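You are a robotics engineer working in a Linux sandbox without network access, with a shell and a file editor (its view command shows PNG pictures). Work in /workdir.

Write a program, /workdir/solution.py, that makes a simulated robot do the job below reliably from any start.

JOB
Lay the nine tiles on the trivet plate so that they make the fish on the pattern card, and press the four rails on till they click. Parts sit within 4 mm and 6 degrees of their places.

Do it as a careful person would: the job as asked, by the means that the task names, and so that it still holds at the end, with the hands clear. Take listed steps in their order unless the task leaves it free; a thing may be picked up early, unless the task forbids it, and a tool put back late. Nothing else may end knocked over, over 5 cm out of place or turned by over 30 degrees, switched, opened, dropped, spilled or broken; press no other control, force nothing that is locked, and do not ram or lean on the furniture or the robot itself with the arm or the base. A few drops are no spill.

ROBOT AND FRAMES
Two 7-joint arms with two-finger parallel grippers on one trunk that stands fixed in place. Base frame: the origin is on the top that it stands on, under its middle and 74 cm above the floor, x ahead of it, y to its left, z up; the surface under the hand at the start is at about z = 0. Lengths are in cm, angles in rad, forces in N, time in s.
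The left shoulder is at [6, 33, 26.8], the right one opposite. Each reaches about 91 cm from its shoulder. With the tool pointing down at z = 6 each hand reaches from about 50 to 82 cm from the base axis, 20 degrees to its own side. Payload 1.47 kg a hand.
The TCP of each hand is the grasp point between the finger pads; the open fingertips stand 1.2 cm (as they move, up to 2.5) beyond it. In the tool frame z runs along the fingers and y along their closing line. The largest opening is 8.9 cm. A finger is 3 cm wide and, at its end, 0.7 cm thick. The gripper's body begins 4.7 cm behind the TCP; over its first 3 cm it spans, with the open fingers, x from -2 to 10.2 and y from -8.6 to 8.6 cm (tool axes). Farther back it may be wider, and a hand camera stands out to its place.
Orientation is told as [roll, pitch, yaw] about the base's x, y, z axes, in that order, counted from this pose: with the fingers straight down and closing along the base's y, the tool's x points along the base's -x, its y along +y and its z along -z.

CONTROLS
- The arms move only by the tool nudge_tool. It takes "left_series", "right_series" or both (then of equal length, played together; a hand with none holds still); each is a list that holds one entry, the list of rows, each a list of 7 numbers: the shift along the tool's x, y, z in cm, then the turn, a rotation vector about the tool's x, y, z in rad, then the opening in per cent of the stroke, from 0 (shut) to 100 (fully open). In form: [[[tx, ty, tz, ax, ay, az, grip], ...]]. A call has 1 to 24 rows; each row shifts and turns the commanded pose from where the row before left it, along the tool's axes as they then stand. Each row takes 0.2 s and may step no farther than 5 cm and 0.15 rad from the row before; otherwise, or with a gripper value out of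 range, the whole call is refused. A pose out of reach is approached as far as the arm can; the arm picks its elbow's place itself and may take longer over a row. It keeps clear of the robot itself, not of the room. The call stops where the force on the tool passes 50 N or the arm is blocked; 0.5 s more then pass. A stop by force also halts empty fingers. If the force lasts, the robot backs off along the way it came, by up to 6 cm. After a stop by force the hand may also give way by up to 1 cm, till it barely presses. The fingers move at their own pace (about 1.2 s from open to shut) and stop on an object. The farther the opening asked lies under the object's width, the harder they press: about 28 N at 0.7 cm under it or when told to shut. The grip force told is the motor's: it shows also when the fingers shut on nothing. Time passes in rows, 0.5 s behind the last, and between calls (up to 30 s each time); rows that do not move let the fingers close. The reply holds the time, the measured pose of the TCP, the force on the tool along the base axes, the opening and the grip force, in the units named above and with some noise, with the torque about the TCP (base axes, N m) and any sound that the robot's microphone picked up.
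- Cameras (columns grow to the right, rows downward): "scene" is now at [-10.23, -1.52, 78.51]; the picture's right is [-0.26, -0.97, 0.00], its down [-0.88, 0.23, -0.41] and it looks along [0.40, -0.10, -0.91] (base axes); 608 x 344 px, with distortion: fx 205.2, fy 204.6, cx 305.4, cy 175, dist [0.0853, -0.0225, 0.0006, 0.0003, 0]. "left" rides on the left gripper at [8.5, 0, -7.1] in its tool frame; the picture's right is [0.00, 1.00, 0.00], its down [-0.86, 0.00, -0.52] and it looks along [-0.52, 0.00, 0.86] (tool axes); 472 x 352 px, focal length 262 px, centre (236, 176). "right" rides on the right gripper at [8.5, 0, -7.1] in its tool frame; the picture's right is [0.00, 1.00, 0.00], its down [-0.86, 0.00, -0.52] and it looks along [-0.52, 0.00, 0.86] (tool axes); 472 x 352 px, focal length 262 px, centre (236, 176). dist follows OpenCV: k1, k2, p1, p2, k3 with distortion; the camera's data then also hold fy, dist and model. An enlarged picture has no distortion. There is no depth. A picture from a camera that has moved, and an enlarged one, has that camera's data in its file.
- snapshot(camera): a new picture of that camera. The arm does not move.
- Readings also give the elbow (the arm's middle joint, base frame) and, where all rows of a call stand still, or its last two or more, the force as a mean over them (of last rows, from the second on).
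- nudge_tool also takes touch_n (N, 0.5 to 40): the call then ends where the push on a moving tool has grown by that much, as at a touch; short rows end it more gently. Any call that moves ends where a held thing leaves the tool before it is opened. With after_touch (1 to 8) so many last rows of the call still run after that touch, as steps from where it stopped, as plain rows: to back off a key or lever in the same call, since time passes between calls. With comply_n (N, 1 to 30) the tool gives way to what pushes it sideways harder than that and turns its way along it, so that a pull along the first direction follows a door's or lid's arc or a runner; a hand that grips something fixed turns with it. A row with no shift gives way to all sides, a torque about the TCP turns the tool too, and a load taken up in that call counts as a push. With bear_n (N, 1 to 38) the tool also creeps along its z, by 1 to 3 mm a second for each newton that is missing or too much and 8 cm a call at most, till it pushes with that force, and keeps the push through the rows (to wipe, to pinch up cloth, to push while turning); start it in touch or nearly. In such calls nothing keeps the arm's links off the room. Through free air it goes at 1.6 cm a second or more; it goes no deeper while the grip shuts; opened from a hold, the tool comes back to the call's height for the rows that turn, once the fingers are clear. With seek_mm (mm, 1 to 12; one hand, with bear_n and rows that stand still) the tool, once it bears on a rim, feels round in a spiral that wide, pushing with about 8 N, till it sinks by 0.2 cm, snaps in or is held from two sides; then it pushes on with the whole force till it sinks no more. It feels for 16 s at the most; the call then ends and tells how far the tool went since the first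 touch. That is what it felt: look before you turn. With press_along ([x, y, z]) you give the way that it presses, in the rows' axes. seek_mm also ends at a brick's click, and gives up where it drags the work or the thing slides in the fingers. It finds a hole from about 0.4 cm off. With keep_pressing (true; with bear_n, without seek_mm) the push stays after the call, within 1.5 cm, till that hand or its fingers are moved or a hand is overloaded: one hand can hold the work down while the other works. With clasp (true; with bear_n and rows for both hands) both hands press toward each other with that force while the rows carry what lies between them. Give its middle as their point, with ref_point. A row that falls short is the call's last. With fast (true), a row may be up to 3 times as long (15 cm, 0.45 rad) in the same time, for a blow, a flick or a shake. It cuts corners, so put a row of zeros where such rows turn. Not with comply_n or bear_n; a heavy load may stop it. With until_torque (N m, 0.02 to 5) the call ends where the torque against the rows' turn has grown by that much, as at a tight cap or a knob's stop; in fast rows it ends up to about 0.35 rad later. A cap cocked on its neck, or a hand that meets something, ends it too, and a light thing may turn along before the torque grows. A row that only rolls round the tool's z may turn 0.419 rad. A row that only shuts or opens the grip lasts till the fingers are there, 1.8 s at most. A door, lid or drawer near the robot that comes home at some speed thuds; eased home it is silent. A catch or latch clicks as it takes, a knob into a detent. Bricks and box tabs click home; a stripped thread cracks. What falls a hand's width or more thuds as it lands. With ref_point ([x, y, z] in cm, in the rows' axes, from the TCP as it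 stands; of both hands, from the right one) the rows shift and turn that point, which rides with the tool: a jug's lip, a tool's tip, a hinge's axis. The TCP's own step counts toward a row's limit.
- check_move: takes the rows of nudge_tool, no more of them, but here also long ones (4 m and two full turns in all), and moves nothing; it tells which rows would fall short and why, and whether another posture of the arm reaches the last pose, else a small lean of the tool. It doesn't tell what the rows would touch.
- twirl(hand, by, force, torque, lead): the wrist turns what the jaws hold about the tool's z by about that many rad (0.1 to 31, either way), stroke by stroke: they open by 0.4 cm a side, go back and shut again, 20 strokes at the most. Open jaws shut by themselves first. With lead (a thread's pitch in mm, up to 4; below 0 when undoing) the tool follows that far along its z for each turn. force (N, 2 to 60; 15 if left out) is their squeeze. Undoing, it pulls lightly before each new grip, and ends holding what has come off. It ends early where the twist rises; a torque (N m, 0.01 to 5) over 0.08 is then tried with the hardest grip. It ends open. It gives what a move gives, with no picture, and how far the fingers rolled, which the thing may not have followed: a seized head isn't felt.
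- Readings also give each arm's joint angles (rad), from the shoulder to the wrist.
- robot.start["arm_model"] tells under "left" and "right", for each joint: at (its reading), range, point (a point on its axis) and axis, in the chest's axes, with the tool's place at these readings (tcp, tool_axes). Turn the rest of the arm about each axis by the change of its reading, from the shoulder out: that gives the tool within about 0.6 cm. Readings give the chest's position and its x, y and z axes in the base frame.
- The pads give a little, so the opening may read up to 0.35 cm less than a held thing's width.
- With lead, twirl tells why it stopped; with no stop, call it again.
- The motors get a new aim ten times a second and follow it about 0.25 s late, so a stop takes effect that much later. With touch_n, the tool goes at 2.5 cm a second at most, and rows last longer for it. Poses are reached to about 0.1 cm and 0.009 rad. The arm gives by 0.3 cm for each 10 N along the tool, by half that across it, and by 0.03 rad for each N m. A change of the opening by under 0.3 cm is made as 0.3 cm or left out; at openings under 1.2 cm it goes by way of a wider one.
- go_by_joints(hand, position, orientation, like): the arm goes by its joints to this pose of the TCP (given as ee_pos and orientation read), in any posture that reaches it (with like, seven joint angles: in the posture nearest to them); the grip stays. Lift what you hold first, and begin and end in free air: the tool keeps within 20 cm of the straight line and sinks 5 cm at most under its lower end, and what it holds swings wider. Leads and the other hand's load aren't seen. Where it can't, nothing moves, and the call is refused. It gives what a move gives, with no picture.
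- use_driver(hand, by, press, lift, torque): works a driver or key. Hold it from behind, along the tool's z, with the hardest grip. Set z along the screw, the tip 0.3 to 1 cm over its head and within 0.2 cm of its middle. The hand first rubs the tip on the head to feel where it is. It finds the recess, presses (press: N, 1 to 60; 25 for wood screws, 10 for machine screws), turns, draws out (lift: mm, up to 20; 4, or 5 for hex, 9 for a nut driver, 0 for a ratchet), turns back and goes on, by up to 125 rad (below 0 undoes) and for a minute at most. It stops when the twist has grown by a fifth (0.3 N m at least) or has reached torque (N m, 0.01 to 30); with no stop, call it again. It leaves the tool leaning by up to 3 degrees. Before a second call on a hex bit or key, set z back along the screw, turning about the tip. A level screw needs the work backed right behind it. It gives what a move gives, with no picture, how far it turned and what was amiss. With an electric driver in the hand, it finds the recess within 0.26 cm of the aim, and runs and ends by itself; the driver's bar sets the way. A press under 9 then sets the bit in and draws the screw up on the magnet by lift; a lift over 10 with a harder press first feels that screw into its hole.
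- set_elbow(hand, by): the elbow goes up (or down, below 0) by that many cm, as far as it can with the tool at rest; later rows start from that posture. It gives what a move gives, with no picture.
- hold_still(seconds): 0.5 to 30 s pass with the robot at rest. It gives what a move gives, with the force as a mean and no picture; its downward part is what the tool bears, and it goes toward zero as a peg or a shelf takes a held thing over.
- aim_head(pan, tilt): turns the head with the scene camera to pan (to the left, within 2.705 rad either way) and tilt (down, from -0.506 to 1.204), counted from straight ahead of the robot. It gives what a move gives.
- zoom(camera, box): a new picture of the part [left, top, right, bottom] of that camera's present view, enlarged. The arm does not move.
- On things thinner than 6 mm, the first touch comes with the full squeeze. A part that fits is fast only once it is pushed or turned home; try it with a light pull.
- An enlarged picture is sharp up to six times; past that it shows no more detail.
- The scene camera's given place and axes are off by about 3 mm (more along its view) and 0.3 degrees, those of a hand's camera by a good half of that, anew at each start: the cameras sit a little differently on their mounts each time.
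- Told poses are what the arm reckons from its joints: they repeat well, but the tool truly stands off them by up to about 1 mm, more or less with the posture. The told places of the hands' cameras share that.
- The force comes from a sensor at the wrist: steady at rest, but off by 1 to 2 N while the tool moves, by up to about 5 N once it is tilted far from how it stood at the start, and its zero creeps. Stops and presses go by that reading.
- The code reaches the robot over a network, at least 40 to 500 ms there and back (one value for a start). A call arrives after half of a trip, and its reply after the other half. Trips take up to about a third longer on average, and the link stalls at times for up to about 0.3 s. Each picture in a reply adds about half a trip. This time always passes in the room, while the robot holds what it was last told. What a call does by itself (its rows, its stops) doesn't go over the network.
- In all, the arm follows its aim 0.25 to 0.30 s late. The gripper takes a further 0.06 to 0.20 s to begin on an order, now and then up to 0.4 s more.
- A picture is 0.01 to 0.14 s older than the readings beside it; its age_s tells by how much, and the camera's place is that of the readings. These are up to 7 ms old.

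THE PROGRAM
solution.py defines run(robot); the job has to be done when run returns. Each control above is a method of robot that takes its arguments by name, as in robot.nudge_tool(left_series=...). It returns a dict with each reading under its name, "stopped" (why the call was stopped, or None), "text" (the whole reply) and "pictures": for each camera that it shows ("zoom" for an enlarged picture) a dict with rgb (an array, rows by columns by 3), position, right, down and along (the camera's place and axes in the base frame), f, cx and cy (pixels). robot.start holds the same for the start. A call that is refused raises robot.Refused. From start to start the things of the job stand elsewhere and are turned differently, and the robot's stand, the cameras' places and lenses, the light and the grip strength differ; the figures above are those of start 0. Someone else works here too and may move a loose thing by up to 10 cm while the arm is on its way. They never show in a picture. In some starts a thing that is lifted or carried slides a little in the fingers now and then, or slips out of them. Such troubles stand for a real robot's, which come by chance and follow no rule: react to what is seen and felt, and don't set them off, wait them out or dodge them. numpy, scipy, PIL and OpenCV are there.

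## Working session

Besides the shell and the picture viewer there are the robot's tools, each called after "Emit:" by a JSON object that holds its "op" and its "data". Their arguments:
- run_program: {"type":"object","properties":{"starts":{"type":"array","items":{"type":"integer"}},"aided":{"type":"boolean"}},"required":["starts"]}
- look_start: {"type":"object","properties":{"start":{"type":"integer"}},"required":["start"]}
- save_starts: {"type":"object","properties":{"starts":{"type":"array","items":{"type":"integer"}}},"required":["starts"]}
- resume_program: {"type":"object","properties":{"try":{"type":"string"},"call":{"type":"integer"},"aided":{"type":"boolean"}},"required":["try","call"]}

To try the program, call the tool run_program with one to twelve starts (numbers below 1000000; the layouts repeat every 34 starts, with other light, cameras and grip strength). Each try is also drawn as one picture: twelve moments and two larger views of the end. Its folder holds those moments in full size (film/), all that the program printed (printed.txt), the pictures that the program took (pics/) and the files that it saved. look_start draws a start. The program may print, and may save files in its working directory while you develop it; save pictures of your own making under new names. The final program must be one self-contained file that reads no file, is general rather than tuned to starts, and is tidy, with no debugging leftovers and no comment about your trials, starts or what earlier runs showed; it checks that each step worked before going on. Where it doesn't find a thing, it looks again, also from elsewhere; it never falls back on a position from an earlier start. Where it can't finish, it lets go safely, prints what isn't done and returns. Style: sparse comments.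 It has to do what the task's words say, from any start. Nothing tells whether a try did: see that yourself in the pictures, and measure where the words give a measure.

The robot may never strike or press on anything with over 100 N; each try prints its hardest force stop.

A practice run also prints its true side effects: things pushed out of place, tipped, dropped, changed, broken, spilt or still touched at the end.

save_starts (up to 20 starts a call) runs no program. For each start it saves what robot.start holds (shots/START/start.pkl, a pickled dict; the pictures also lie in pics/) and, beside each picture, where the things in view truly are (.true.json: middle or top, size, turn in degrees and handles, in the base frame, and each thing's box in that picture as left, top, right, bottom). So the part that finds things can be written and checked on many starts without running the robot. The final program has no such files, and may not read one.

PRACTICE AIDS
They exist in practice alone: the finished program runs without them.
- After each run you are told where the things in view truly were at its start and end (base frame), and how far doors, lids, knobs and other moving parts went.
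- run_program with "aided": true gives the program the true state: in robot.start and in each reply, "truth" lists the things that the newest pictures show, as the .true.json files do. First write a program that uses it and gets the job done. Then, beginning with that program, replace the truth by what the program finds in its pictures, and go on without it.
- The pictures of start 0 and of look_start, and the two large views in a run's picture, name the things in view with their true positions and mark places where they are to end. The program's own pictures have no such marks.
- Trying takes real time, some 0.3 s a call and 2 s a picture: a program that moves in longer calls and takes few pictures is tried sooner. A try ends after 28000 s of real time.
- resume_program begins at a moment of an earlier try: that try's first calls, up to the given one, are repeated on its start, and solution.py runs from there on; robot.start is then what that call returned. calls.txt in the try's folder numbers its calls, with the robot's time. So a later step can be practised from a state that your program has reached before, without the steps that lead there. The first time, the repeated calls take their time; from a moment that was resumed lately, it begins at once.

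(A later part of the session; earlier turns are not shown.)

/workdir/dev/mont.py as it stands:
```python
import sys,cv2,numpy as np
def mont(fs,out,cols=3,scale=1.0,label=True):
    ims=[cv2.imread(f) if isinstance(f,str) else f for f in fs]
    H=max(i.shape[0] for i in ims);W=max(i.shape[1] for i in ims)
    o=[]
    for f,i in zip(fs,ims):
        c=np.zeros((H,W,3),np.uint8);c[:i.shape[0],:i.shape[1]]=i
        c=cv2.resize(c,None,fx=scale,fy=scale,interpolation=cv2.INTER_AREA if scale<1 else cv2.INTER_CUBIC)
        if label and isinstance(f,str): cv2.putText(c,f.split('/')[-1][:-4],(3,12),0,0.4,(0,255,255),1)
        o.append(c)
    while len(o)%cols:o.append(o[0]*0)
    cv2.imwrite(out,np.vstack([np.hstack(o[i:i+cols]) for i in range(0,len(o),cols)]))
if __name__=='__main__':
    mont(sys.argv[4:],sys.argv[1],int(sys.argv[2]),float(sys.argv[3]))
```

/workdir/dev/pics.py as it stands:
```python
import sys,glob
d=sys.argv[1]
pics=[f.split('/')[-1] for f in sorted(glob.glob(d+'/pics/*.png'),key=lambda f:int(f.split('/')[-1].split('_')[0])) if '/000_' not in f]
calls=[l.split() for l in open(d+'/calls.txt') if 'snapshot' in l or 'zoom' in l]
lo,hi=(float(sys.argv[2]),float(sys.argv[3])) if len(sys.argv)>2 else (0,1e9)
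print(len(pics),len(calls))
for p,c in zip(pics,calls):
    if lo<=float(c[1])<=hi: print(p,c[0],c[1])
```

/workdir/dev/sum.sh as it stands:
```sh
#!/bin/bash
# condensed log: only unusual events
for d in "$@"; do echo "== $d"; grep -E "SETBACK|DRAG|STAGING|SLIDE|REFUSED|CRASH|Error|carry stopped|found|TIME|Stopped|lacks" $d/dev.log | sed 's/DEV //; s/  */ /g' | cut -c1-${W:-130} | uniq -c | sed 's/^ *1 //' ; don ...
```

Emit:
{"op": "run_program", "data": {"starts": [17,1,2,7,15,20]}}

```text
start 17: the program ran to its end; ended at 742 s after 382 calls; force stops 0; side effects: none; picture: runs/022_start17/film.png
truly, at the start (base frame, cm): trivet plate middle [30.5, -9.2, 1.0], turned -137.0 degrees; sgraffito tile middle [15.9, -20.7, 0.6], turned 38.0 degrees; sgraffito tile middle [12.6, 3.4, 0.6], turned -109.0 degrees; sgraffito tile middle [25.4, -26.2, 0.6], turned -105.0 degrees; sgraffito tile middle [45.8, -29.4, 0.6], turned -73.0 degrees; sgraffito tile middle [2.2, -18.8, 0.6], turned 66.0 degrees; sgraffito tile middle [59.2, -35.2, 0.6], turned 124.0 degrees; sgraffito tile middle [48.3, -41.3, 0.6], turned -118.0 degrees; sgraffito tile middle [-4.6, 11.8, 0.6], turned -156.0 degrees; sgraffito tile middle [35.8, 7.5, 0.6], turned 32.0 degrees; long rail middle [18.2, 12.5, 0.6], turned -45.0 degrees; short rail middle [29.9, 25.6, 0.6], turned 111.0 degrees; long rail middle [34.8, -41.0, 0.6], turned -53.0 degrees; short rail middle [56.7, -20.2, 0.6], turned -139.0 degrees; pattern card middle [55.5, 10.5, 13.3], turned -45.0 degrees
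truly, at the end (base frame, cm): trivet plate middle [30.5, -9.2, 1.0], turned -137.0 degrees; sgraffito tile middle [36.4, -8.1, 1.5], turned -136.0 degrees; sgraffito tile middle [32.6, -11.5, 1.5], turned -137.0 degrees; sgraffito tile middle [29.1, -15.1, 1.5], turned -136.0 degrees; sgraffito tile middle [33.0, -4.4, 1.5], turned -136.0 degrees; sgraffito tile middle [29.2, -7.8, 1.5], turned -136.0 degrees; sgraffito tile middle [25.6, -11.4, 1.5], turned -137.0 degrees; sgraffito tile middle [29.5, -0.8, 1.5], turned -136.0 degrees; sgraffito tile middle [25.8, -4.2, 1.5], turned -136.0 degrees; sgraffito tile middle [22.2, -7.7, 1.5], turned -136.0 degrees; long rail middle [23.3, -1.6, 1.5], turned 43.0 degrees; short rail middle [35.6, -1.9, 1.5], turned 43.0 degrees; long rail middle [35.3, -14.3, 1.5], turned 44.0 degrees; short rail middle [22.9, -13.9, 1.5], turned -137.0 degrees
The fish is laid and the four rails are pressed on.

start 1: the program ran to its end; ended at 725 s after 407 calls; force stops 0; side effects: none; picture: runs/022_start1/film.png
truly, at the start (base frame, cm): trivet plate middle [42.3, 13.6, 1.0], turned -133.0 degrees; sgraffito tile middle [20.2, 24.9, 0.6], turned 56.0 degrees; sgraffito tile middle [55.8, 28.2, 0.6], turned -160.0 degrees; sgraffito tile middle [62.2, 54.4, 0.6], turned 97.0 degrees; sgraffito tile middle [13.6, -0.8, 0.6], turned -6.0 degrees; sgraffito tile middle [47.1, 36.4, 0.6], turned 147.0 degrees; sgraffito tile middle [9.8, 21.8, 0.6], turned 1.0 degrees; sgraffito tile middle [32.4, -17.2, 0.6], turned -172.0 degrees; sgraffito tile middle [37.2, 40.6, 0.6], turned 39.0 degrees; sgraffito tile middle [46.7, 49.0, 0.6], turned -40.0 degrees; long rail middle [68.2, 49.9, 0.6], turned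 -132.0 degrees; short rail middle [72.1, 37.9, 0.6], turned 4.0 degrees; long rail middle [24.9, -5.3, 0.6], turned 53.0 degrees; short rail middle [33.6, -5.4, 0.6], turned -39.0 degrees; pattern card middle [60.4, -2.3, 13.3], turned -137.0 degrees
truly, at the end (base frame, cm): trivet plate middle [42.3, 13.6, 1.0], turned -133.0 degrees; sgraffito tile middle [48.1, 15.1, 1.5], turned -133.0 degrees; sgraffito tile middle [44.7, 11.4, 1.5], turned -133.0 degrees; sgraffito tile middle [41.3, 7.7, 1.5], turned -134.0 degrees; sgraffito tile middle [44.6, 18.5, 1.5], turned -133.0 degrees; sgraffito tile middle [41.1, 14.9, 1.5], turned -133.0 degrees; sgraffito tile middle [37.7, 11.2, 1.5], turned -134.0 degrees; sgraffito tile middle [40.8, 22.0, 1.5], turned -133.0 degrees; sgraffito tile middle [37.4, 18.3, 1.5], turned -133.0 degrees; sgraffito tile middle [33.9, 14.8, 1.5], turned -133.0 degrees; long rail middle [47.4, 8.9, 1.5], turned -133.0 degrees; short rail middle [47.0, 21.2, 1.5], turned 47.0 degrees; long rail middle [34.6, 20.8, 1.5], turned 47.0 degrees; short rail middle [35.0, 8.5, 1.5], turned -133.0 degrees
The fish is laid and the four rails are pressed on.

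start 2: the program ran to its end; ended at 995 s after 533 calls; force stops 0; side effects: none; picture: runs/022_start2/film.png
truly, at the start (base frame, cm): trivet plate middle [34.3, -20.4, 1.0], turned 91.0 degrees; sgraffito tile middle [32.8, -39.2, 0.6], turned -143.0 degrees; sgraffito tile middle [36.0, -3.1, 0.6], turned 29.0 degrees; sgraffito tile middle [25.6, -2.4, 0.6], turned 90.0 degrees; sgraffito tile middle [47.3, -37.6, 0.6], turned -109.0 degrees; sgraffito tile middle [47.6, 1.6, 0.6], turned -90.0 degrees; sgraffito tile middle [39.0, -47.1, 0.6], turned -87.0 degrees; sgraffito tile middle [14.7, -15.3, 0.6], turned 91.0 degrees; sgraffito tile middle [27.7, 10.7, 0.6], turned -84.0 degrees; sgraffito tile middle [17.7, 5.6, 0.6], turned -165.0 degrees; long rail middle [41.2, 21.8, 0.6], turned 52.0 degrees; short rail middle [49.8, -12.1, 0.6], turned 1.0 degrees; long rail middle [21.5, -45.1, 0.6], turned 90.0 degrees; short rail middle [57.2, -50.5, 0.6], turned -125.0 degrees; pattern card middle [64.4, -19.3, 13.3], turned -93.0 degrees
truly, at the end (base frame, cm): trivet plate middle [34.3, -20.4, 1.0], turned 91.0 degrees; sgraffito tile middle [31.2, -25.5, 1.5], turned 91.0 degrees; sgraffito tile middle [31.2, -20.5, 1.5], turned 91.0 degrees; sgraffito tile middle [31.1, -15.4, 1.5], turned 91.0 degrees; sgraffito tile middle [36.2, -25.4, 1.5], turned 91.0 degrees; sgraffito tile middle [36.3, -20.4, 1.5], turned 91.0 degrees; sgraffito tile middle [36.2, -15.4, 1.5], turned 91.0 degrees; sgraffito tile middle [41.3, -25.4, 1.5], turned 91.0 degrees; sgraffito tile middle [41.3, -20.4, 1.5], turned 91.0 degrees; sgraffito tile middle [41.2, -15.4, 1.5], turned 91.0 degrees; long rail middle [27.4, -20.5, 1.5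], turned 91.0 degrees; short rail middle [36.3, -29.1, 1.5], turned 91.0 degrees; long rail middle [44.9, -20.2, 1.5], turned 91.0 degrees; short rail middle [36.0, -11.6, 1.5], turned 91.0 degrees
The fish is laid and the four rails are pressed on.

start 7: the program ran to its end; ended at 874 s after 495 calls; force stops 0; side effects: none; picture: runs/022_start7/film.png
truly, at the start (base frame, cm): trivet plate middle [34.9, -16.5, 1.0], turned 96.0 degrees; sgraffito tile middle [8.5, 7.8, 0.6], turned -54.0 degrees; sgraffito tile middle [20.1, 7.5, 0.6], turned -65.0 degrees; sgraffito tile middle [10.3, -3.5, 0.6], turned 45.0 degrees; sgraffito tile middle [17.0, -18.5, 0.6], turned -130.0 degrees; sgraffito tile middle [5.4, -23.7, 0.6], turned 180.0 degrees; sgraffito tile middle [39.1, 27.6, 0.6], turned 18.0 degrees; sgraffito tile middle [30.1, 11.3, 0.6], turned 8.0 degrees; long rail middle [35.6, 12.1, 0.6], turned -90.0 degrees; short rail middle [42.5, 7.2, 0.6], turned -170.0 degrees; long rail middle [34.0, -42.1, 0.6], turned 101.0 degrees; short rail middle [50.2, -46.5, 0.6], turned 34.0 degrees; pattern card middle [59.2, -15.9, 13.3], turned -89.0 degrees
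truly, at the end (base frame, cm): trivet plate middle [34.9, -16.5, 1.0], turned 96.0 degrees; sgraffito tile middle [32.2, -21.9, 1.5], turned 96.0 degrees; sgraffito tile middle [31.8, -16.7, 1.5], turned 96.0 degrees; sgraffito tile middle [31.2, -11.7, 1.5], turned 96.0 degrees; sgraffito tile middle [37.2, -21.4, 1.5], turned 96.0 degrees; sgraffito tile middle [36.8, -16.3, 1.5], turned 96.0 degrees; sgraffito tile middle [36.3, -11.3, 1.5], turned 96.0 degrees; sgraffito tile middle [42.3, -20.8, 1.5], turned 96.0 degrees; sgraffito tile middle [41.8, -15.8, 1.5], turned 96.0 degrees; sgraffito tile middle [41.3, -10.8, 1.5], turned 96.0 degrees; long rail middle [45.4, -15.5, 1.5], turned -84.0 degrees; short rail middle [35.9, -7.6, 1.5], turned -84.0 degrees; long rail middle [28.0, -17.2, 1.5], turned 96.0 degrees; short rail middle [37.6, -25.0, 1.5], turned 96.0 degrees
The fish is laid and the four rails are pressed on.

start 15: the program ran to its end; ended at 857 s after 504 calls; force stops 0; side effects: none; picture: runs/022_start15/film.png
truly, at the start (base frame, cm): trivet plate middle [35.8, -27.7, 1.0], turned -97.0 degrees; sgraffito tile middle [54.2, -51.6, 0.6], turned -63.0 degrees; sgraffito tile middle [15.7, -23.4, 0.6], turned -128.0 degrees; sgraffito tile middle [22.3, 18.9, 0.6], turned -116.0 degrees; sgraffito tile middle [48.0, 12.8, 0.6], turned 161.0 degrees; sgraffito tile middle [32.0, -49.2, 0.6], turned -118.0 degrees; sgraffito tile middle [40.6, -48.2, 0.6], turned 53.0 degrees; sgraffito tile middle [31.0, 5.8, 0.6], turned -95.0 degrees; sgraffito tile middle [30.4, -3.6, 0.6], turned 111.0 degrees; long rail middle [37.7, -3.3, 0.6], turned -96.0 degrees; short rail middle [54.0, 5.6, 0.6], turned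 -81.0 degrees; long rail middle [28.3, -63.1, 0.6], turned 159.0 degrees; short rail middle [47.5, -49.0, 0.6], turned 0.0 degrees; pattern card middle [64.9, -25.0, 13.3], turned -90.0 degrees
truly, at the end (base frame, cm): trivet plate middle [35.8, -27.7, 1.0], turned -97.0 degrees; sgraffito tile middle [39.6, -23.2, 1.5], turned -97.0 degrees; sgraffito tile middle [38.9, -28.1, 1.5], turned -97.0 degrees; sgraffito tile middle [38.4, -33.1, 1.5], turned -97.0 degrees; sgraffito tile middle [34.6, -22.5, 1.5], turned -98.0 degrees; sgraffito tile middle [34.0, -27.5, 1.5], turned -97.0 degrees; sgraffito tile middle [33.4, -32.5, 1.5], turned -97.0 degrees; sgraffito tile middle [29.6, -22.0, 1.5], turned -97.0 degrees; sgraffito tile middle [29.0, -27.0, 1.5], turned -97.0 degrees; sgraffito tile middle [28.4, -31.9, 1.5], turned -97.0 degrees; long rail middle [25.3, -26.4, 1.5], turned -97.0 degrees; short rail middle [35.1, -18.8, 1.5], turned 83.0 degrees; long rail middle [42.7, -28.5, 1.5], turned -97.0 degrees; short rail middle [32.9, -36.1, 1.5], turned 83.0 degrees
The fish is laid and the four rails are pressed on.

start 20: the program ran to its end; ended at 828 s after 486 calls; force stops 0; side effects: none; picture: runs/022_start20/film.png
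truly, at the start (base frame, cm): trivet plate middle [37.2, -18.0, 1.0], turned -49.0 degrees; sgraffito tile middle [30.5, -40.9, 0.6], turned -101.0 degrees; sgraffito tile middle [26.5, -2.1, 0.6], turned 114.0 degrees; sgraffito tile middle [15.1, -5.9, 0.6], turned -119.0 degrees; sgraffito tile middle [75.3, -21.8, 0.6], turned 5.0 degrees; sgraffito tile middle [4.6, -9.8, 0.6], turned 133.0 degrees; sgraffito tile middle [53.1, -54.4, 0.6], turned 9.0 degrees; sgraffito tile middle [50.1, -27.6, 0.6], turned -159.0 degrees; sgraffito tile middle [5.9, 11.1, 0.6], turned 142.0 degrees; sgraffito tile middle [19.0, 9.0, 0.6], turned -6.0 degrees; long rail middle [17.4, -28.2, 0.6], turned -63.0 degrees; short rail middle [35.7, 8.0, 0.6], turned -143.0 degrees; long rail middle [54.2, -43.7, 0.6], turned -33.0 degrees; short rail middle [66.5, -28.7, 0.6], turned 17.0 degrees; pattern card middle [59.9, 5.1, 13.3], turned -44.0 degrees
truly, at the end (base frame, cm): trivet plate middle [37.2, -18.0, 1.0], turned -49.0 degrees; sgraffito tile middle [36.3, -12.1, 1.5], turned -49.0 degrees; sgraffito tile middle [39.6, -15.8, 1.5], turned -49.0 degrees; sgraffito tile middle [43.0, -19.6, 1.5], turned -49.0 degrees; sgraffito tile middle [32.6, -15.4, 1.5], turned -49.0 degrees; sgraffito tile middle [35.9, -19.1, 1.5], turned -49.0 degrees; sgraffito tile middle [39.2, -22.9, 1.5], turned -49.0 degrees; sgraffito tile middle [28.8, -18.7, 1.5], turned -49.0 degrees; sgraffito tile middle [32.1, -22.4, 1.5], turned -49.0 degrees; sgraffito tile middle [35.4, -26.1, 1.5], turned -49.0 degrees; long rail middle [29.3, -25.0, 1.5], turned -49.0 degrees; short rail middle [30.0, -12.6, 1.5], turned 131.0 degrees; long rail middle [42.4, -13.4, 1.5], turned -49.0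 degrees; short rail middle [41.6, -25.8, 1.5], turned -49.0 degrees
The fish is laid and the four rails are pressed on.
```

```bash
cd /workdir; cp solution.py tmp/sol022.py; sed -i 's/SETBACK|DRAG/ASTRAY|SETBACK|DRAG/' dev/sum.sh; dev/sum.sh runs/022_* | grep -v "STAGING\|survey 13"; cat runs/022_start7/printed.txt | head; for d in runs/022_*; do grep "DEV chart" $d/dev.log | tail -1 | sed 's/  */ /g' | cut -c1-300; done
```

```text
== runs/022_start1
ASTRAY left [ 1.6 0. -2.6 0.9 0. 2.24 1.5 ] [ 1.38 -0.01 -2.37 0.89 -0. 2.25 1.51]
ASTRAY left [-0.06 0.03 0. 2.47 -0. 0.65 -0.64] [ 0.17 0.03 -0.23 2.47 0.01 0.65 -0.66]
SETBACK the fingers came down on something by tile 5 50.7 
ASTRAY left [ 1.6 0. -2.6 0.9 0. 2.24 1.5 ] [ 1.15 0.01 -2.17 0.91 0.01 2.24 1.49]
SETBACK tile 6 is not in the fingers 202.9 
found tile 6 [ 9.8 21.9 1.2] [0. 0.] 
ASTRAY left [ 1.6 0. -2.6 0.9 0. 2.24 1.5 ] [ 0.73 0. -1.74 0.9 0.01 2.24 1.49]
carry stopped stopped in row 9 (right hand): the held thing left the tool; the commanded pose is now the measured one [48.1 15.3 5
SETBACK tile 1 is not in the fingers 337.0 
found tile 1 [46.5 15.7 3.4] [4. 2.] 
carry stopped stopped in row 7 (left hand): the held thing left the tool; the commanded pose is now the measured one [48.1 28.7 5.
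SETBACK tile 1 is not in the fingers 390.1 
found tile 1 [48.7 29.6 1.2] [0. 0.] 
SLIDE tile 9 0.04 0.0
ASTRAY left [ 1.6 0. -2.6 0.9 0. 2.24 1.5 ] [ 1.16 0.01 -2.17 0.91 0.01 2.24 1.49]
== runs/022_start15
ASTRAY right [ 1.6 0. -2.6 0.9 0. 2.24 1.5 ] [ 1.13 0.01 -2.15 0.91 0.01 2.24 1.49]
ASTRAY left [ 1.6 0. -2.6 0.9 0. 2.24 1.5 ] [ 1.23 0. -2.23 0.9 0. 2.24 1.5 ]
head survey 11 True lacks [4] [0, 1, 0]
ASTRAY right [ 1.6 0. -2.6 0.9 0. 2.24 1.5 ] [ 1.36 0.01 -2.37 0.91 0. 2.24 1.5 ]
SETBACK tile 4 is not in the fingers 126.5 
found tile 4 [ 17.2 -41. 1.2] [0. 0.] 
ASTRAY left [ 1.6 0. -2.6 0.9 0. 2.24 1.5 ] [ 1.32 -0.01 -2.3 0.89 -0.01 2.25 1.51]
SLIDE tile 5 0.04 0.0
ASTRAY right [ 1.6 0. -2.6 0.9 0. 2.24 1.5 ] [ 1.27 0.01 -2.28 0.91 0. 2.24 1.49]
ASTRAY left [ 1.6 0. -2.6 0.9 0. 2.24 1.5 ] [ 1.33 -0. -2.33 0.89 -0. 2.25 1.5 ]
ASTRAY right [ 1.6 0. -2.6 0.9 0. 2.24 1.5 ] [ 1.28 0.01 -2.29 0.91 0.01 2.24 1.49]
SLIDE tile 4 -0.02 0.06
SLIDE tile 7 -0.01 0.07
SLIDE tile 9 0.01 0.39
SLIDE tile 6 -0.0 0.31
ASTRAY left [ 1.6 0. -2.6 0.9 0. 2.24 1.5 ] [ 1.38 -0. -2.38 0.9 -0. 2.24 1.5 ]
SLIDE tile 3 0.05 0.11
SLIDE tile 1 0.03 0.09
SLIDE tile 2 0.03 0.09
SLIDE tile 3 0.03 0.04
SLIDE tile 1 0.03 0.03
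ASTRAY right [ 1.6 0. -2.6 0.9 0. 2.24 1.5 ] [ 1.28 -0. -2.28 0.9 0. 2.24 1.5 ]
ASTRAY left [ 1.6 0. -2.6 0.9 0. 2.24 1.5 ] [ 1.39 0. -2.4 0.9 0. 2.24 1.5 ]
ASTRAY right [ 1.6 0. -2.6 0.9 0. 2.24 1.5 ] [ 1.29 0. -2.29 0.9 -0. 2.24 1.5 ]
ASTRAY right [ 1.6 0. -2.6 0.9 0. 2.24 1.5 ] [ 1.28 0. -2.28 0.9 -0. 2.24 1.5 ]
== runs/022_start17
ASTRAY right [ 1.6 0. -2.6 0.9 0. 2.24 1.5 ] [ 1.19 0. -2.2 0.9 0. 2.24 1.49]
SETBACK tile 5 is not in the fingers 49.2 
found tile 5 [ 7.3 -12.1 1.2] [0. 0.] 
DRAG tile 8 [2.1 5.1] left 3.0 [-0.48 0.21 -0.85]
ASTRAY right [ 1.6 0. -2.6 0.9 0. 2.24 1.5 ] [ 1.19 0. -2.19 0.9 0. 2.24 1.5 ]
ASTRAY right [ 1.6 0. -2.6 0.9 0. 2.24 1.5 ] [ 1.31 0.01 -2.33 0.92 0.02 2.23 1.49]
ASTRAY right [ 1.6 0. -2.6 0.9 0. 2.24 1.5 ] [ 1.12 0.01 -2.13 0.9 0.01 2.24 1.49]
SLIDE tile 2 -0.02 0.07
SLIDE tile 2 0.01 0.02
ASTRAY right [ 1.6 0. -2.6 0.9 0. 2.24 1.5 ] [ 1.34 0.01 -2.35 0.91 0. 2.24 1.5 ]
== runs/022_start2
ASTRAY left [ 1.6 0. -2.6 0.9 0. 2.24 1.5 ] [ 1.29 0. -2.3 0.9 0.01 2.24 1.5 ]
ASTRAY right [ 1.6 0. -2.6 0.9 0. 2.24 1.5 ] [ 1.17 -0. -2.17 0.9 -0. 2.24 1.5 ]
head survey 12 True lacks [] [0, 1, 0]
ASTRAY right [ 1.6 0. -2.6 0.9 0. 2.24 1.5 ] [ 1.03 0.01 -2.05 0.91 0.01 2.24 1.49]
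ASTRAY left [ 1.6 0. -2.6 0.9 0. 2.24 1.5 ] [ 1.34 0.01 -2.36 0.91 0.01 2.24 1.49]
SLIDE tile 4 0.03 0.01
ASTRAY right [ 1.6 0. -2.6 0.9 0. 2.24 1.5 ] [ 1.29 0. -2.3 0.9 0. 2.24 1.49]
ASTRAY left [ 1.2 0.01 -1.17 1.69 0. 1.44 1.29] [ 1.55 0.01 -1.52 1.7 0. 1.44 1.28]
SLIDE tile 6 -0.04 0.01
SLIDE tile 6 -0.02 0.05
ASTRAY left [ 1.6 0. -2.6 0.9 0. 2.24 1.5 ] [ 1.22 0. -2.23 0.9 0.01 2.24 1.49]
SLIDE tile 4 0.02 0.06
SLIDE tile 8 0.03 0.04
SLIDE tile 8 0.01 0.22
SLIDE tile 9 -0.0 0.02
SLIDE tile 7 0.01 0.1
SLIDE tile 6 -0.0 0.04
SLIDE tile 9 0.01 0.03
SLIDE tile 3 0.01 0.02
SLIDE tile 3 0.02 0.22
SLIDE tile 1 0.02 0.13
SLIDE tile 2 0.01 0.01
SLIDE tile 2 0.02 0.05
ASTRAY right [ 1.6 0. -2.6 0.9 0. 2.24 1.5 ] [ 1.26 -0. -2.25 0.89 -0. 2.25 1.5 ]
ASTRAY left [ 1.6 0. -2.6 0.9 0. 2.24 1.5 ] [ 1.34 0.01 -2.35 0.91 0. 2.23 1.5 ]
== runs/022_start20
ASTRAY right [ 1.6 0. -2.6 0.9 0. 2.24 1.5 ] [ 1.11 -0.01 -2.11 0.89 -0. 2.25 1.5 ]
SLIDE tile 2 0.03 0.04
ASTRAY right [ 1.6 0. -2.6 0.9 0. 2.24 1.5 ] [ 1.32 -0.01 -2.31 0.89 -0.01 2.25 1.51]
SETBACK tile 3 is not in the fingers 329.9 
found tile 3 [ 19. -10.6 1.2] [0. 0.] 
carry stopped stopped in row 12 (right hand): the held thing left the tool; the commanded pose is now the measured one [26.8 -7.7 
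SETBACK tile 9 is not in the fingers 419.0 
found tile 9 [25. -4.6 1.2] [0. 0.] 
SETBACK tile 9 is not in the fingers 449.0 
found tile 9 [ 35.7 -26.5 2.1] [0. 0.] 
DRAG tile 9 [-2.5 -2.5] left 9.3 [ 0. 0. -1.]
ASTRAY right [ 1.6 0. -2.6 0.9 0. 2.24 1.5 ] [ 1.28 0.01 -2.3 0.91 0.01 2.24 1.49]
SLIDE tile 9 0.05 0.38
carry stopped stopped in row 12 (right hand): the held thing left the tool; the commanded pose is now the measured one [ 53.8 -27.
SETBACK a short rail is not in the fingers 586.0 
found a short rail [ 56. -27.1 1.2] [0. 0.] 
SETBACK a long rail does not go onto its pins 701.8 
ASTRAY right [ 1.6 0. -2.6 0.9 0. 2.24 1.5 ] [ 1.21 -0.01 -2.21 0.89 -0. 2.24 1.5 ]
== runs/022_start7
ASTRAY right [ 1.6 0. -2.6 0.9 0. 2.24 1.5 ] [ 1.18 0. -2.18 0.9 0. 2.24 1.5 ]
ASTRAY left [ 1.6 0. -2.6 0.9 0. 2.24 1.5 ] [ 1.29 -0. -2.28 0.9 -0. 2.24 1.5 ]
head survey 11 True lacks [1, 5] [0, 1, 0, 1]
ASTRAY right [ 1.6 0. -2.6 0.9 0. 2.24 1.5 ] [ 1.35 -0.01 -2.34 0.89 -0. 2.25 1.51]
ASTRAY left [ 1.6 0. -2.6 0.9 0. 2.24 1.5 ] [ 1.25 0. -2.26 0.9 0.01 2.24 1.5 ]
ASTRAY right [ 0.54 -0.01 0.46 2.52 0.01 0.64 0.37] [ 0.78 -0.01 0.22 2.51 0. 0.64 0.37]
ASTRAY right [ 1.6 0. -2.6 0.9 0. 2.24 1.5 ] [ 1.22 0. -2.22 0.9 0. 2.24 1.5 ]
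ASTRAY left [ 1.28 0.04 -1.52 1.12 0.02 1.99 1.44] [ 0.97 -0. -1.16 1.13 -0.03 1.98 1.48]
ASTRAY left [ 1.6 0. -2.6 0.9 0. 2.24 1.5 ] [ 0.5 0. -1.51 0.9 0. 2.24 1.5 ]
ASTRAY right [ 1.6 0. -2.6 0.9 0. 2.24 1.5 ] [ 1.1 -0. -2.09 0.9 -0.01 2.24 1.5 ]
carry stopped stopped in row 5 (left hand): the held thing left the tool; the commanded pose is now the measured one [27.7 -3. 5.9
SETBACK tile 1 is not in the fingers 371.2 
found tile 1 [26.8 -0.2 1.2] [0. 0.] 
ASTRAY left [ 1.6 0. -2.6 0.9 0. 2.24 1.5 ] [ 1.35 0. -2.35 0.91 0. 2.24 1.5 ]
ASTRAY right [ 1.6 0. -2.6 0.9 0. 2.24 1.5 ] [ 1.26 0. -2.27 0.9 0. 2.24 1.5 ]
carry stopped stopped in row 6 (right hand): the held thing left the tool; the commanded pose is now the measured one [34.8 18.2 6
SETBACK tile 7 is not in the fingers 504.7 
found tile 7 [33.6 21.8 1.9] [22. 0.] 
SLIDE tile 7 0.05 0.05
SLIDE tile 2 0.04 0.02
carry stopped stopped in row 5 (right hand): the held thing left the tool; the commanded pose is now the measured one [ 45.8 -45.3
SETBACK a short rail is not in the fingers 653.0 
found a short rail [ 49.8 -46.2 1.2] [0. 0.] 
SLIDE tile 9 0.06 0.01
ASTRAY right [ 1.6 0. -2.6 0.9 0. 2.24 1.5 ] [ 1.17 -0.01 -2.15 0.89 -0.01 2.25 1.51]
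ASTRAY left [ 1.6 0. -2.6 0.9 0. 2.24 1.5 ] [ 1.34 0. -2.35 0.9 0.01 2.24 1.49]
ASTRAY right [ 1.6 0. -2.6 0.9 0. 2.24 1.5 ] [ 1.21 -0. -2.2 0.9 -0. 2.24 1.5 ]
The fish is laid and the four rails are pressed on.
DEV chart 6:[-1.1 -0.5 0.2] 1:[-0.3 0.5 0. ] 4:[-1. -0.2 0. ] None:[ 0.5 -0.5 0.3] None:[-0.1 -1. 0.1] 7:[-0.9 -0.4 0.2] 8:[-0.7 -1.4 0.2] 2:[ 0.5 0.4 -0.3] 3:[-1.3 0.2 -0. ] None:[-0.4 -0.6 0. ] None:[0.1 0.3 0.1] 5:[-0.1 0.2 -0.5] 0:[-0.4 0.4 -0. ]
DEV chart 8:[ 1.6 -0.6 -0. ] 7:[ 1.2 -0.9 -0.3] 4:[ 0.6 -0.6 -0.2] 2:[ 0.8 0.2 -0.2] None:[-1.2 -0.4 -0.3] None:[-0.3 -1.5 -0.3] 0:[ 0.1 0.3 -0.3] 5:[ 1.2 -0.2 -0. ] 6:[ 0.4 -0.7 -0.1] None:[ 0.6 -0.5 -0.2] 1:[ 0.3 -0.2 -0.1] None:[-0.2 0.7 0.1] 3:[ 0. -0.1 -0.9]
DEV chart 5:[ 0.6 0.5 -0.2] 3:[-1.1 0.5 0.3] 2:[0.7 0.8 0.2] 8:[0.2 0.1 0. ] None:[0.2 0.4 0. ] None:[-0. 0.2 -0.1] 6:[-0.8 -0.5 0.4] None:[0.2 1. 0.5] 0:[-0.9 0.5 0.2] 1:[ 0.3 -0.6 0.1] 7:[-0.2 -0.8 0. ] None:[-0.1 -0.4 -0.5] 4:[-0.3 -0.7 0. ]
DEV chart 3:[-0.7 0.6 0.2] 1:[-0.6 -0.2 -0.2] 2:[1.1 0.2 0. ] 4:[-0.4 -0.9 -0.1] 8:[-0.7 -1. 0.3] 7:[-1.2 -1.1 0.1] None:[-0.2 0.5 -0.3] None:[0.4 1.3 0.2] 5:[-0. -0.8 0.3] 0:[-0.7 1.1 -0. ] None:[0.9 0.7 0. ] 6:[-1.5 -0.8 -0.1] None:[ 0.3 -0.1 -0. ]
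DEV chart 6:[-0.7 0.5 -0.1] 1:[-0.5 0.9 -0.3] None:[-0.3 -0.8 -0.3] 5:[-0.2 0.8 -0.2] 0:[-0.8 0.9 -0.3] None:[-0.1 0.4 -0.1] 4:[-0.6 0.6 -0.1] 7:[-0.6 0.5 -0.1] None:[ 0.1 -1.2 0.2] 3:[-0.8 0.6 -0.1] 2:[-0.2 1. -0.3] 8:[-0.4 0.6 -0.2] None:[ 0.6 -0.6 0. ]
DEV chart 5:[ 0. -0.2 0.3] 2:[1. 0.9 0.2] 8:[ 0.2 -0.9 0.1] 7:[ 0.1 -0.6 0.2] None:[ 0.2 0.6 -0. ] None:[-0.2 0.1 0. ] 3:[-0.7 0.9 0.1] None:[ 0. 0.9 -0.1] 1:[ 0.9 -0.5 0.2] 4:[-0.1 -0.5 0.2] 0:[-0.9 1. 0.4] 6:[ 0.1 -0.9 0.2] None:[-0.2 0.6 0.2]
```

View /workdir/runs/022_start7/film.png

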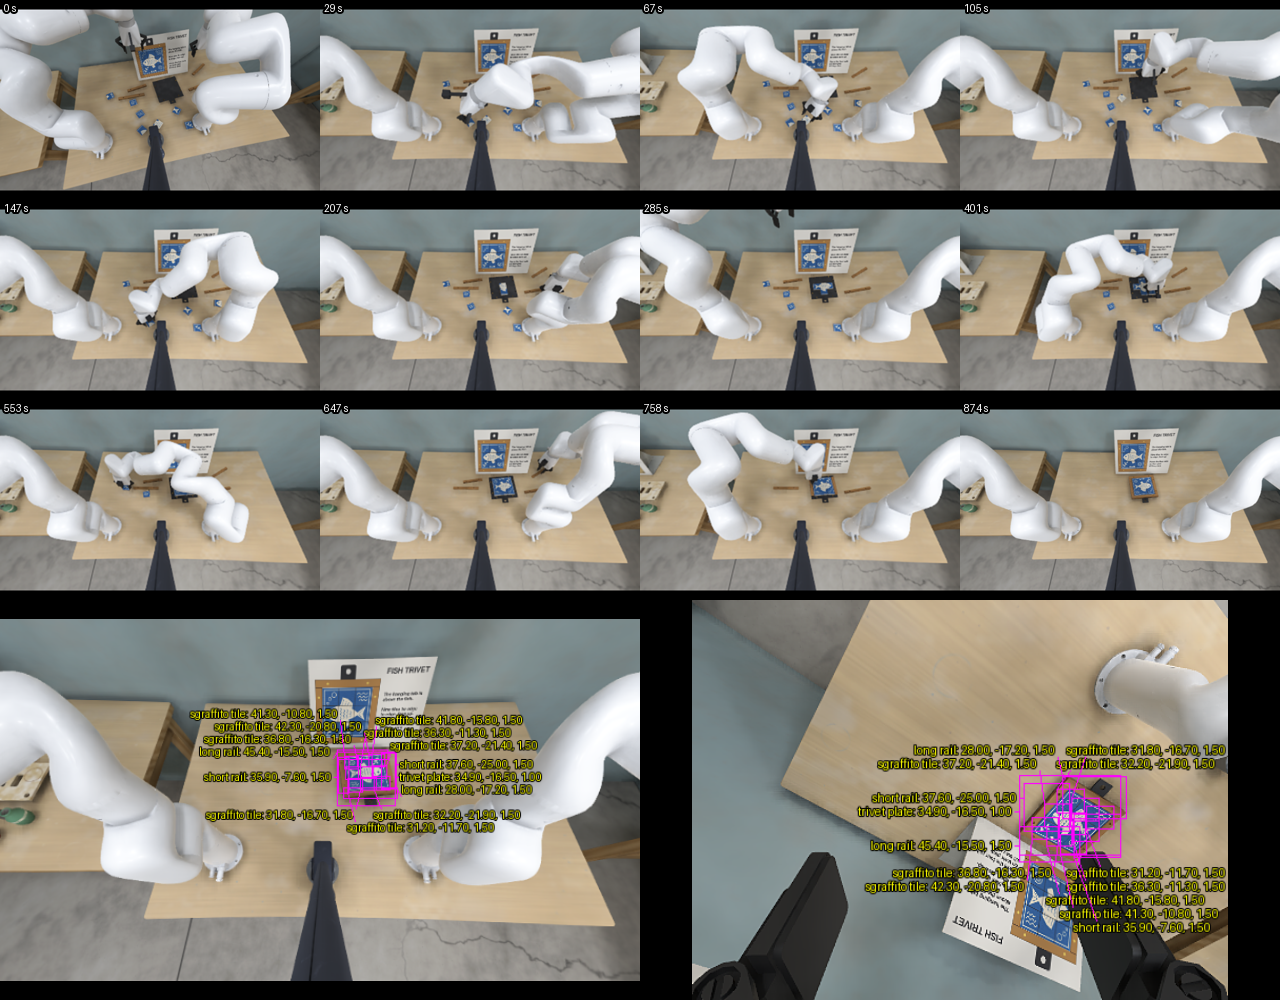

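```bash
cd /workdir && f(){ grep -v "ASTRAY" runs/022_start$1/dev.log | sed 's/DEV //; s/  */ /g' | cut -c1-200 | grep -B$3 -A$4 -- "$2"; echo -----; }; f 1 "came down on something" 3 3; f 1 "tile 6 is not in" 4 0; f 15 "tile 4 is not in" 4 0; f 17 "tile 5 is not in" 4 0; f 20 "tile 3 is not in" 4 0; f 20 "449.0" 4 9; f 20 "does not go onto" 22 8
```

```text
plan tile 5 [46.5 35.5 1.2] ('left', 0.4, 7.4, 0) t 18.7
mount left 4 [ 8.36e-02 3.53e-02 1.50e-01 -3.00e-04 -1.00e-04 -1.00e-04] [40.992 14.837 -2.322]
refind [ 0.63 1. -0. ] 0.01 [0. 0.]
SETBACK the fingers came down on something by tile 5 50.7 
plan tile 5 [47.1 36.5 1.2] ('left', 0.4, 7.4, 0) t 50.7
refind [-6.03 -3.12 0. ] 0.13 [0. 0.]
plan tile 5 [41.1 33.4 1.2] ('left', 0.4, 7.4, 0) t 54.6
-----
STAGING [48. 36. 4.7] right 5.2 2.3 0.5 [1.1 0. 1.8]
mount right 4 [ 0.1841 0.0419 0.0109 -0.0019 -0.0013 -0.0002] [41.015 14.789 -2.325]
refind [ 0.35 0.5 -0. ] 0.01 [0. 0.]
gripped 4.2 0.3 [ 0.55 -0.01 0.99] depth -0.53
SETBACK tile 6 is not in the fingers 202.9 
-----
plan tile 4 [ 17.2 -40.9 1.2] None t 114.0
STAGING [36. 15. 2.4] left 5.6 2.0 0.5 [-0. -1.1 1.8]
refind [-0.02 0.03 -0. ] 0.0 [0. 0.]
gripped 4.19 0.0 [0.67 0.85 1.86] depth -1.4
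SETBACK tile 4 is not in the fingers 126.5 
-----
plan tile 5 [ 2.5 -18.7 1.2] ('left', 1.6, 3.1, 0) t 17.9
mount left 4 [ 0.0682 -0.0719 0.0311 0.0005 -0.0028 0.0003] [29.264 -7.953 -2.38 ]
refind [-0.27 -0.04 -0. ] 0.0 [0. 0.]
gripped 4.22 0.1 [ 0.01 -0.04 0.14] depth 0.76
SETBACK tile 5 is not in the fingers 49.2 
-----
chart 1:[ 0.8 1.3 -0.4] 5:[0.1 0.3 0.4] 0:[0.2 0.6 0.5] 4:[-0.3 0.6 0.2] 7:[-0.1 0.5 0.2] 3:[-1.2 0.3 0.2]
plan tile 3 [14.5 -6.5 1.2] ('left', 5.3, 1.5, 0) t 313.9
refind [ 0.67 0.5 -0. ] 0.01 [0. 0.]
gripped 4.2 0.0 [-0.1 0.01 0. ] depth 0.7
SETBACK tile 3 is not in the fingers 329.9 
-----
refind [-0.03 -0. -0. ] 0.0 [0. 0.]
gripped 5.01 27.5 [0.02 0.03 0.13] depth 0.57
plate [-0.7 -0.4 -0.1] [56. 29.] 12 -0.1
held 0.93 [-0.03 -0.02 -0.03] [-0.4 -0.3 0. ] [0.3 0.2]
SETBACK tile 9 is not in the fingers 449.0 
found tile 9 [ 35.7 -26.5 2.1] [0. 0.] 
head survey 13 True lacks [] [0, 0, 1, 1]
plate [0.4 0.3 0.1] [120. 95.] 32 -0.02
chart 6:[-0.6 0.4 -0.1] 1:[-0.5 1. -0.4] 5:[ 0.5 -0.8 -0.3] 0:[-1. 1. -0.3] 4:[-0.6 0.5 0.1] 7:[0.1 0.3 0.3] 3:[-1.1 0.7 -0.2] 2:[-0.2 -0. -0.4]
plan tile 9 [ 35.7 -26.5 2.1] None t 458.6
DRAG tile 9 [-2.5 -2.5] left 9.3 [ 0. 0. -1.]
refind [-0.05 -0.18 -0. ] 0.0 [0. 0.]
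SLIDE tile 9 0.05 0.38
plate [ 1.4 -1.2 -0. ] [120. 95.] 36 -0.05
-----
gripped 2.07 27.2 [-0.01 -0.05 -0.05] depth 0.54
plan a long rail [ 36. -45. 1.2] ('right', 2.6, 4.8, 0) t 660.8
refind [0. 0.04 0. ] 0.0 [0. 0.]
gripped 2.13 27.5 [-0.02 -0.02 -0.07] depth 0.77
plate [-1.1 1. -0. ] [29. 0.] 21 -0.04
held 0.53 [-0.06 -0.06 -0. ] [ 0.5 -0.3 -0.2] [1.4 0.5]
lowered 1.39 0.02 0 0
plate [ 0. -0.1 0.1] [29. 0.] 20 -0.05
held 0.53 [-0.03 0.02 0. ] [-0.1 -0. -0.1] [ 1.5 -0.1]
lowered 1.37 0.02 0.05 0
plate [ 0.1 0.1 -0. ] [28. 0.] 21 -0.05
held 0.53 [ 0.03 -0.02 -0. ] [0.1 0. 0.2] [1.6 0.1]
lowered 1.37 0.02 0 0.1
plate [ 0.1 -0.2 -0. ] [28. 0.] 21 -0.05
held 0.53 [-0.02 -0.01 -0. ] [-0. 0. 0.] [ 1.5 -0. ]
lowered 1.33 0.02 0 -0.1
plate [-0.1 0.2 -0. ] [28. 0.] 21 -0.05
held 0.53 [ 0.01 -0.01 0. ] [-0.1 -0. -0. ] [ 1.7 -0.1]
lowered 1.42 0.02 -0.07 0
plate [-0.1 -0.2 0. ] [28. 0.] 20 -0.05
held 0.53 [0.01 0.01 0. ] [-0.1 -0. -0. ] [ 1.5 -0.1]
lowered 1.34 0.02 0.12 0
SETBACK a long rail does not go onto its pins 701.8 
plate [ 0.3 -0.3 -0. ] [16. 95.] 40 -0.02
chart 6:[-0.7 0.4 -0.1] 1:[-0.5 0.9 -0.3] None:[-0.2 -0.6 0.1] 5:[-0.1 0.8 -0.1] 0:[-0.9 1. -0.4] 4:[-0.5 0.5 -0.1] 7:[-0.5 0.3 -0.1] 3:[-0.9 0.5 0.1] 2:[-0.2 1. -0.3] 8:[-0.4 0.7 -0.2] None:[ 0.7 -0.
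plan a long rail [ 36. -45. 1.2] ('right', 2.6, 4.8, 0) t 715.7
refind [ 0.01 -0.04 0. ] 0.01 [0. 0.]
gripped 2.07 27.2 [ 0.03 -0.04 -0.04] depth 0.74
plate [-0.3 0.4 -0.1] [28. 0.] 21 -0.06
held 0.91 [-0.07 -0.04 -0. ] [-0.4 -0.3 0.2] [ 1.5 -0.4]
lowered 1.21 0.02 0 0
-----
```

```bash
cd /workdir && python dev/pics.py runs/022_start20 665 740; grep -v "ASTRAY" runs/022_start20/dev.log | sed 's/DEV //; s/  */ /g' | cut -c1-250 | grep -A14 "715.7"
```

```text
90 90
424_right.png 377 668.0
429_right.png 382 679.1
433_right.png 386 682.8
437_right.png 390 686.6
441_right.png 394 690.5
446_right.png 398 694.4
450_right.png 402 698.3
460_right.png 412 715.8
463_right.png 415 720.5
469_right.png 420 731.7
473_right.png 424 735.8
477_right.png 428 739.8
plan a long rail [ 36. -45. 1.2] ('right', 2.6, 4.8, 0) t 715.7
refind [ 0.01 -0.04 0. ] 0.01 [0. 0.]
gripped 2.07 27.2 [ 0.03 -0.04 -0.04] depth 0.74
plate [-0.3 0.4 -0.1] [28. 0.] 21 -0.06
held 0.91 [-0.07 -0.04 -0. ] [-0.4 -0.3 0.2] [ 1.5 -0.4]
lowered 1.21 0.02 0 0
plate [ 0.1 -0. 0. ] [29. 0.] 21 -0.05
held 1.0 [ 0.01 -0.03 0. ] [-0.1 0.2 0. ] [ 1.2 -0.1]
lowered 1.21 0.02 0.05 0
plate [-0.3 -0.1 -0. ] [28. 0.] 21 -0.07
held 1.0 [0.03 0.01 0. ] [ 0. 0. -0.] [ 1.4 -0. ]
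lowered 1.19 0.02 0 0.1
plate [ 0.4 0.2 -0. ] [28. 0.] 21 -0.06
held 1.0 [-0.06 0.01 -0. ] [0. 0.1 0. ] [1.2 0. ]
lowered 1.2 0.02 0 -0.1
```

```bash
cd /workdir && grep -v "ASTRAY" runs/022_start20/dev.log | sed 's/DEV //; s/  */ /g' | cut -c1-250 | grep -A28 "715.7" | tail -14; python dev/mont.py tmp/m.png 2 1.5 runs/022_start20/pics/{429,450,460,469}_right.png;  grep -h "DEV lowered [-0-9.]* [0-9]" runs/02[012]_*/dev.log | awk '{printf "%s(%s,%s) ", $3,$5,$6}'
```

```text
plate [-0.5 -0.1 0. ] [29. 0.] 21 -0.07
held 1.0 [ 0.05 -0.01 0. ] [ 0. -0. -0.1] [ 1.3 -0. ]
lowered 1.18 0.02 -0.07 0
plate [ 0.3 -0.1 -0. ] [29. 0.] 20 -0.06
held 1.0 [-0.02 0.01 0. ] [-0. -0. 0.1] [1.1 0. ]
lowered 0.75 0.02 0.12 0
press 8 0.13 0.12 [-3.5, -0.6, 6.7] None
press 16 0.13 0.11 [-4.4, 0.1, 15.8] None
press 24 0.13 0.0 [-3.6, -2.7, 23.2] snap
plate [ 0.3 -0.2 0.1] [ 8. 38.] 42 0.0
chart 6:[-0.7 0.5 -0.2] 1:[-0.5 0.9 -0.3] None:[-0.3 -0.6 -0.2] 5:[-0.2 0.8 -0.2] 0:[-0.9 1. -0.2] 4:[-0.5 0.5 -0.1] 7:[-0.5 0.5 -0.1] None:[ 0.1 -1.1 0.2] 3:[-0.9 0.6 0. ] 2:[-0.2 1.1 -0.3] 8:[-0.4 0.7 -0.2] None:[ 0.7 -0.6 0.1]
plan a long rail [ 53.1 -44.3 1.2] ('right', 1.2, 7.8, 0) t 777.5
refind [1.16 0.64 0. ] 0.01 [0. 0.]
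gripped 2.13 27.4 [-0.11 0.02 0.03] depth 0.67
0.73(0,0) 0.78(0,0) 0.6(0,0) 0.94(0,0) 0.84(0,0) 1.11(0,0) 0.75(0.05,0) 0.7(0,0) 0.77(0,0) 1.14(0,0) 0.69(0.05,0) 0.76(0,0) 0.67(0,0) 0.76(0,0) 0.62(0,0) 0.84(0,0) 1.24(0,0) 1.31(0.05,0) 1.41(0,0.1) 0.7(0,-0.1) 0.97(0,0) 1.2(0,0) 1.07(0.05,0) 1.11(0,0.1) 1.17(0,-0.1) 1.18(-0.07,0) 0.71(0.12,0) 0.8(0,0) 0.92(0,0) 0.91(0,0) 1.22(0,0) 0.69(0.05,0) 0.71(0,0) 0.59(0,0) 0.8(0,0) 1.23(0,0) 0.76(0.05,0) 0.73(0,0) 1.08(0,0) 0.66(0.05,0) 0.63(0,0) 1.21(0,0) 0.61(0.05,0) 1.09(0,0) 0.69(0.05,0) 0.66(0,0) 0.62(0,0) 0.71(0,0) 0.74(0,0) 1.07(0,0) 0.65(0.05,0) 0.62(0,0) 1.12(0,0) 0.89(0.05,0) 1.18(0,0) 1.12(0.05,0) 1.19(0,0.1) 1.19(0,-0.1) 1.19(-0.07,0) 0.61(0.12,0) 1.4(0,0) 0.83(0.05,0) 0.7(0,0) 1.39(0,0) 1.37(0.05,0) 1.37(0,0.1) 1.33(0,-0.1) 1.42(-0.07,0) 1.34(0.12,0) 1.21(0,0) 1.21(0.05,0) 1.19(0,0.1) 1.2(0,-0.1) 1.18(-0.07,0) 0.75(0.12,0) 0.67(0,0) 0.94(0,0) 0.94(0,0) 0.97(0,0) 1.18(0,0) 0.75(0.05,0) 
```

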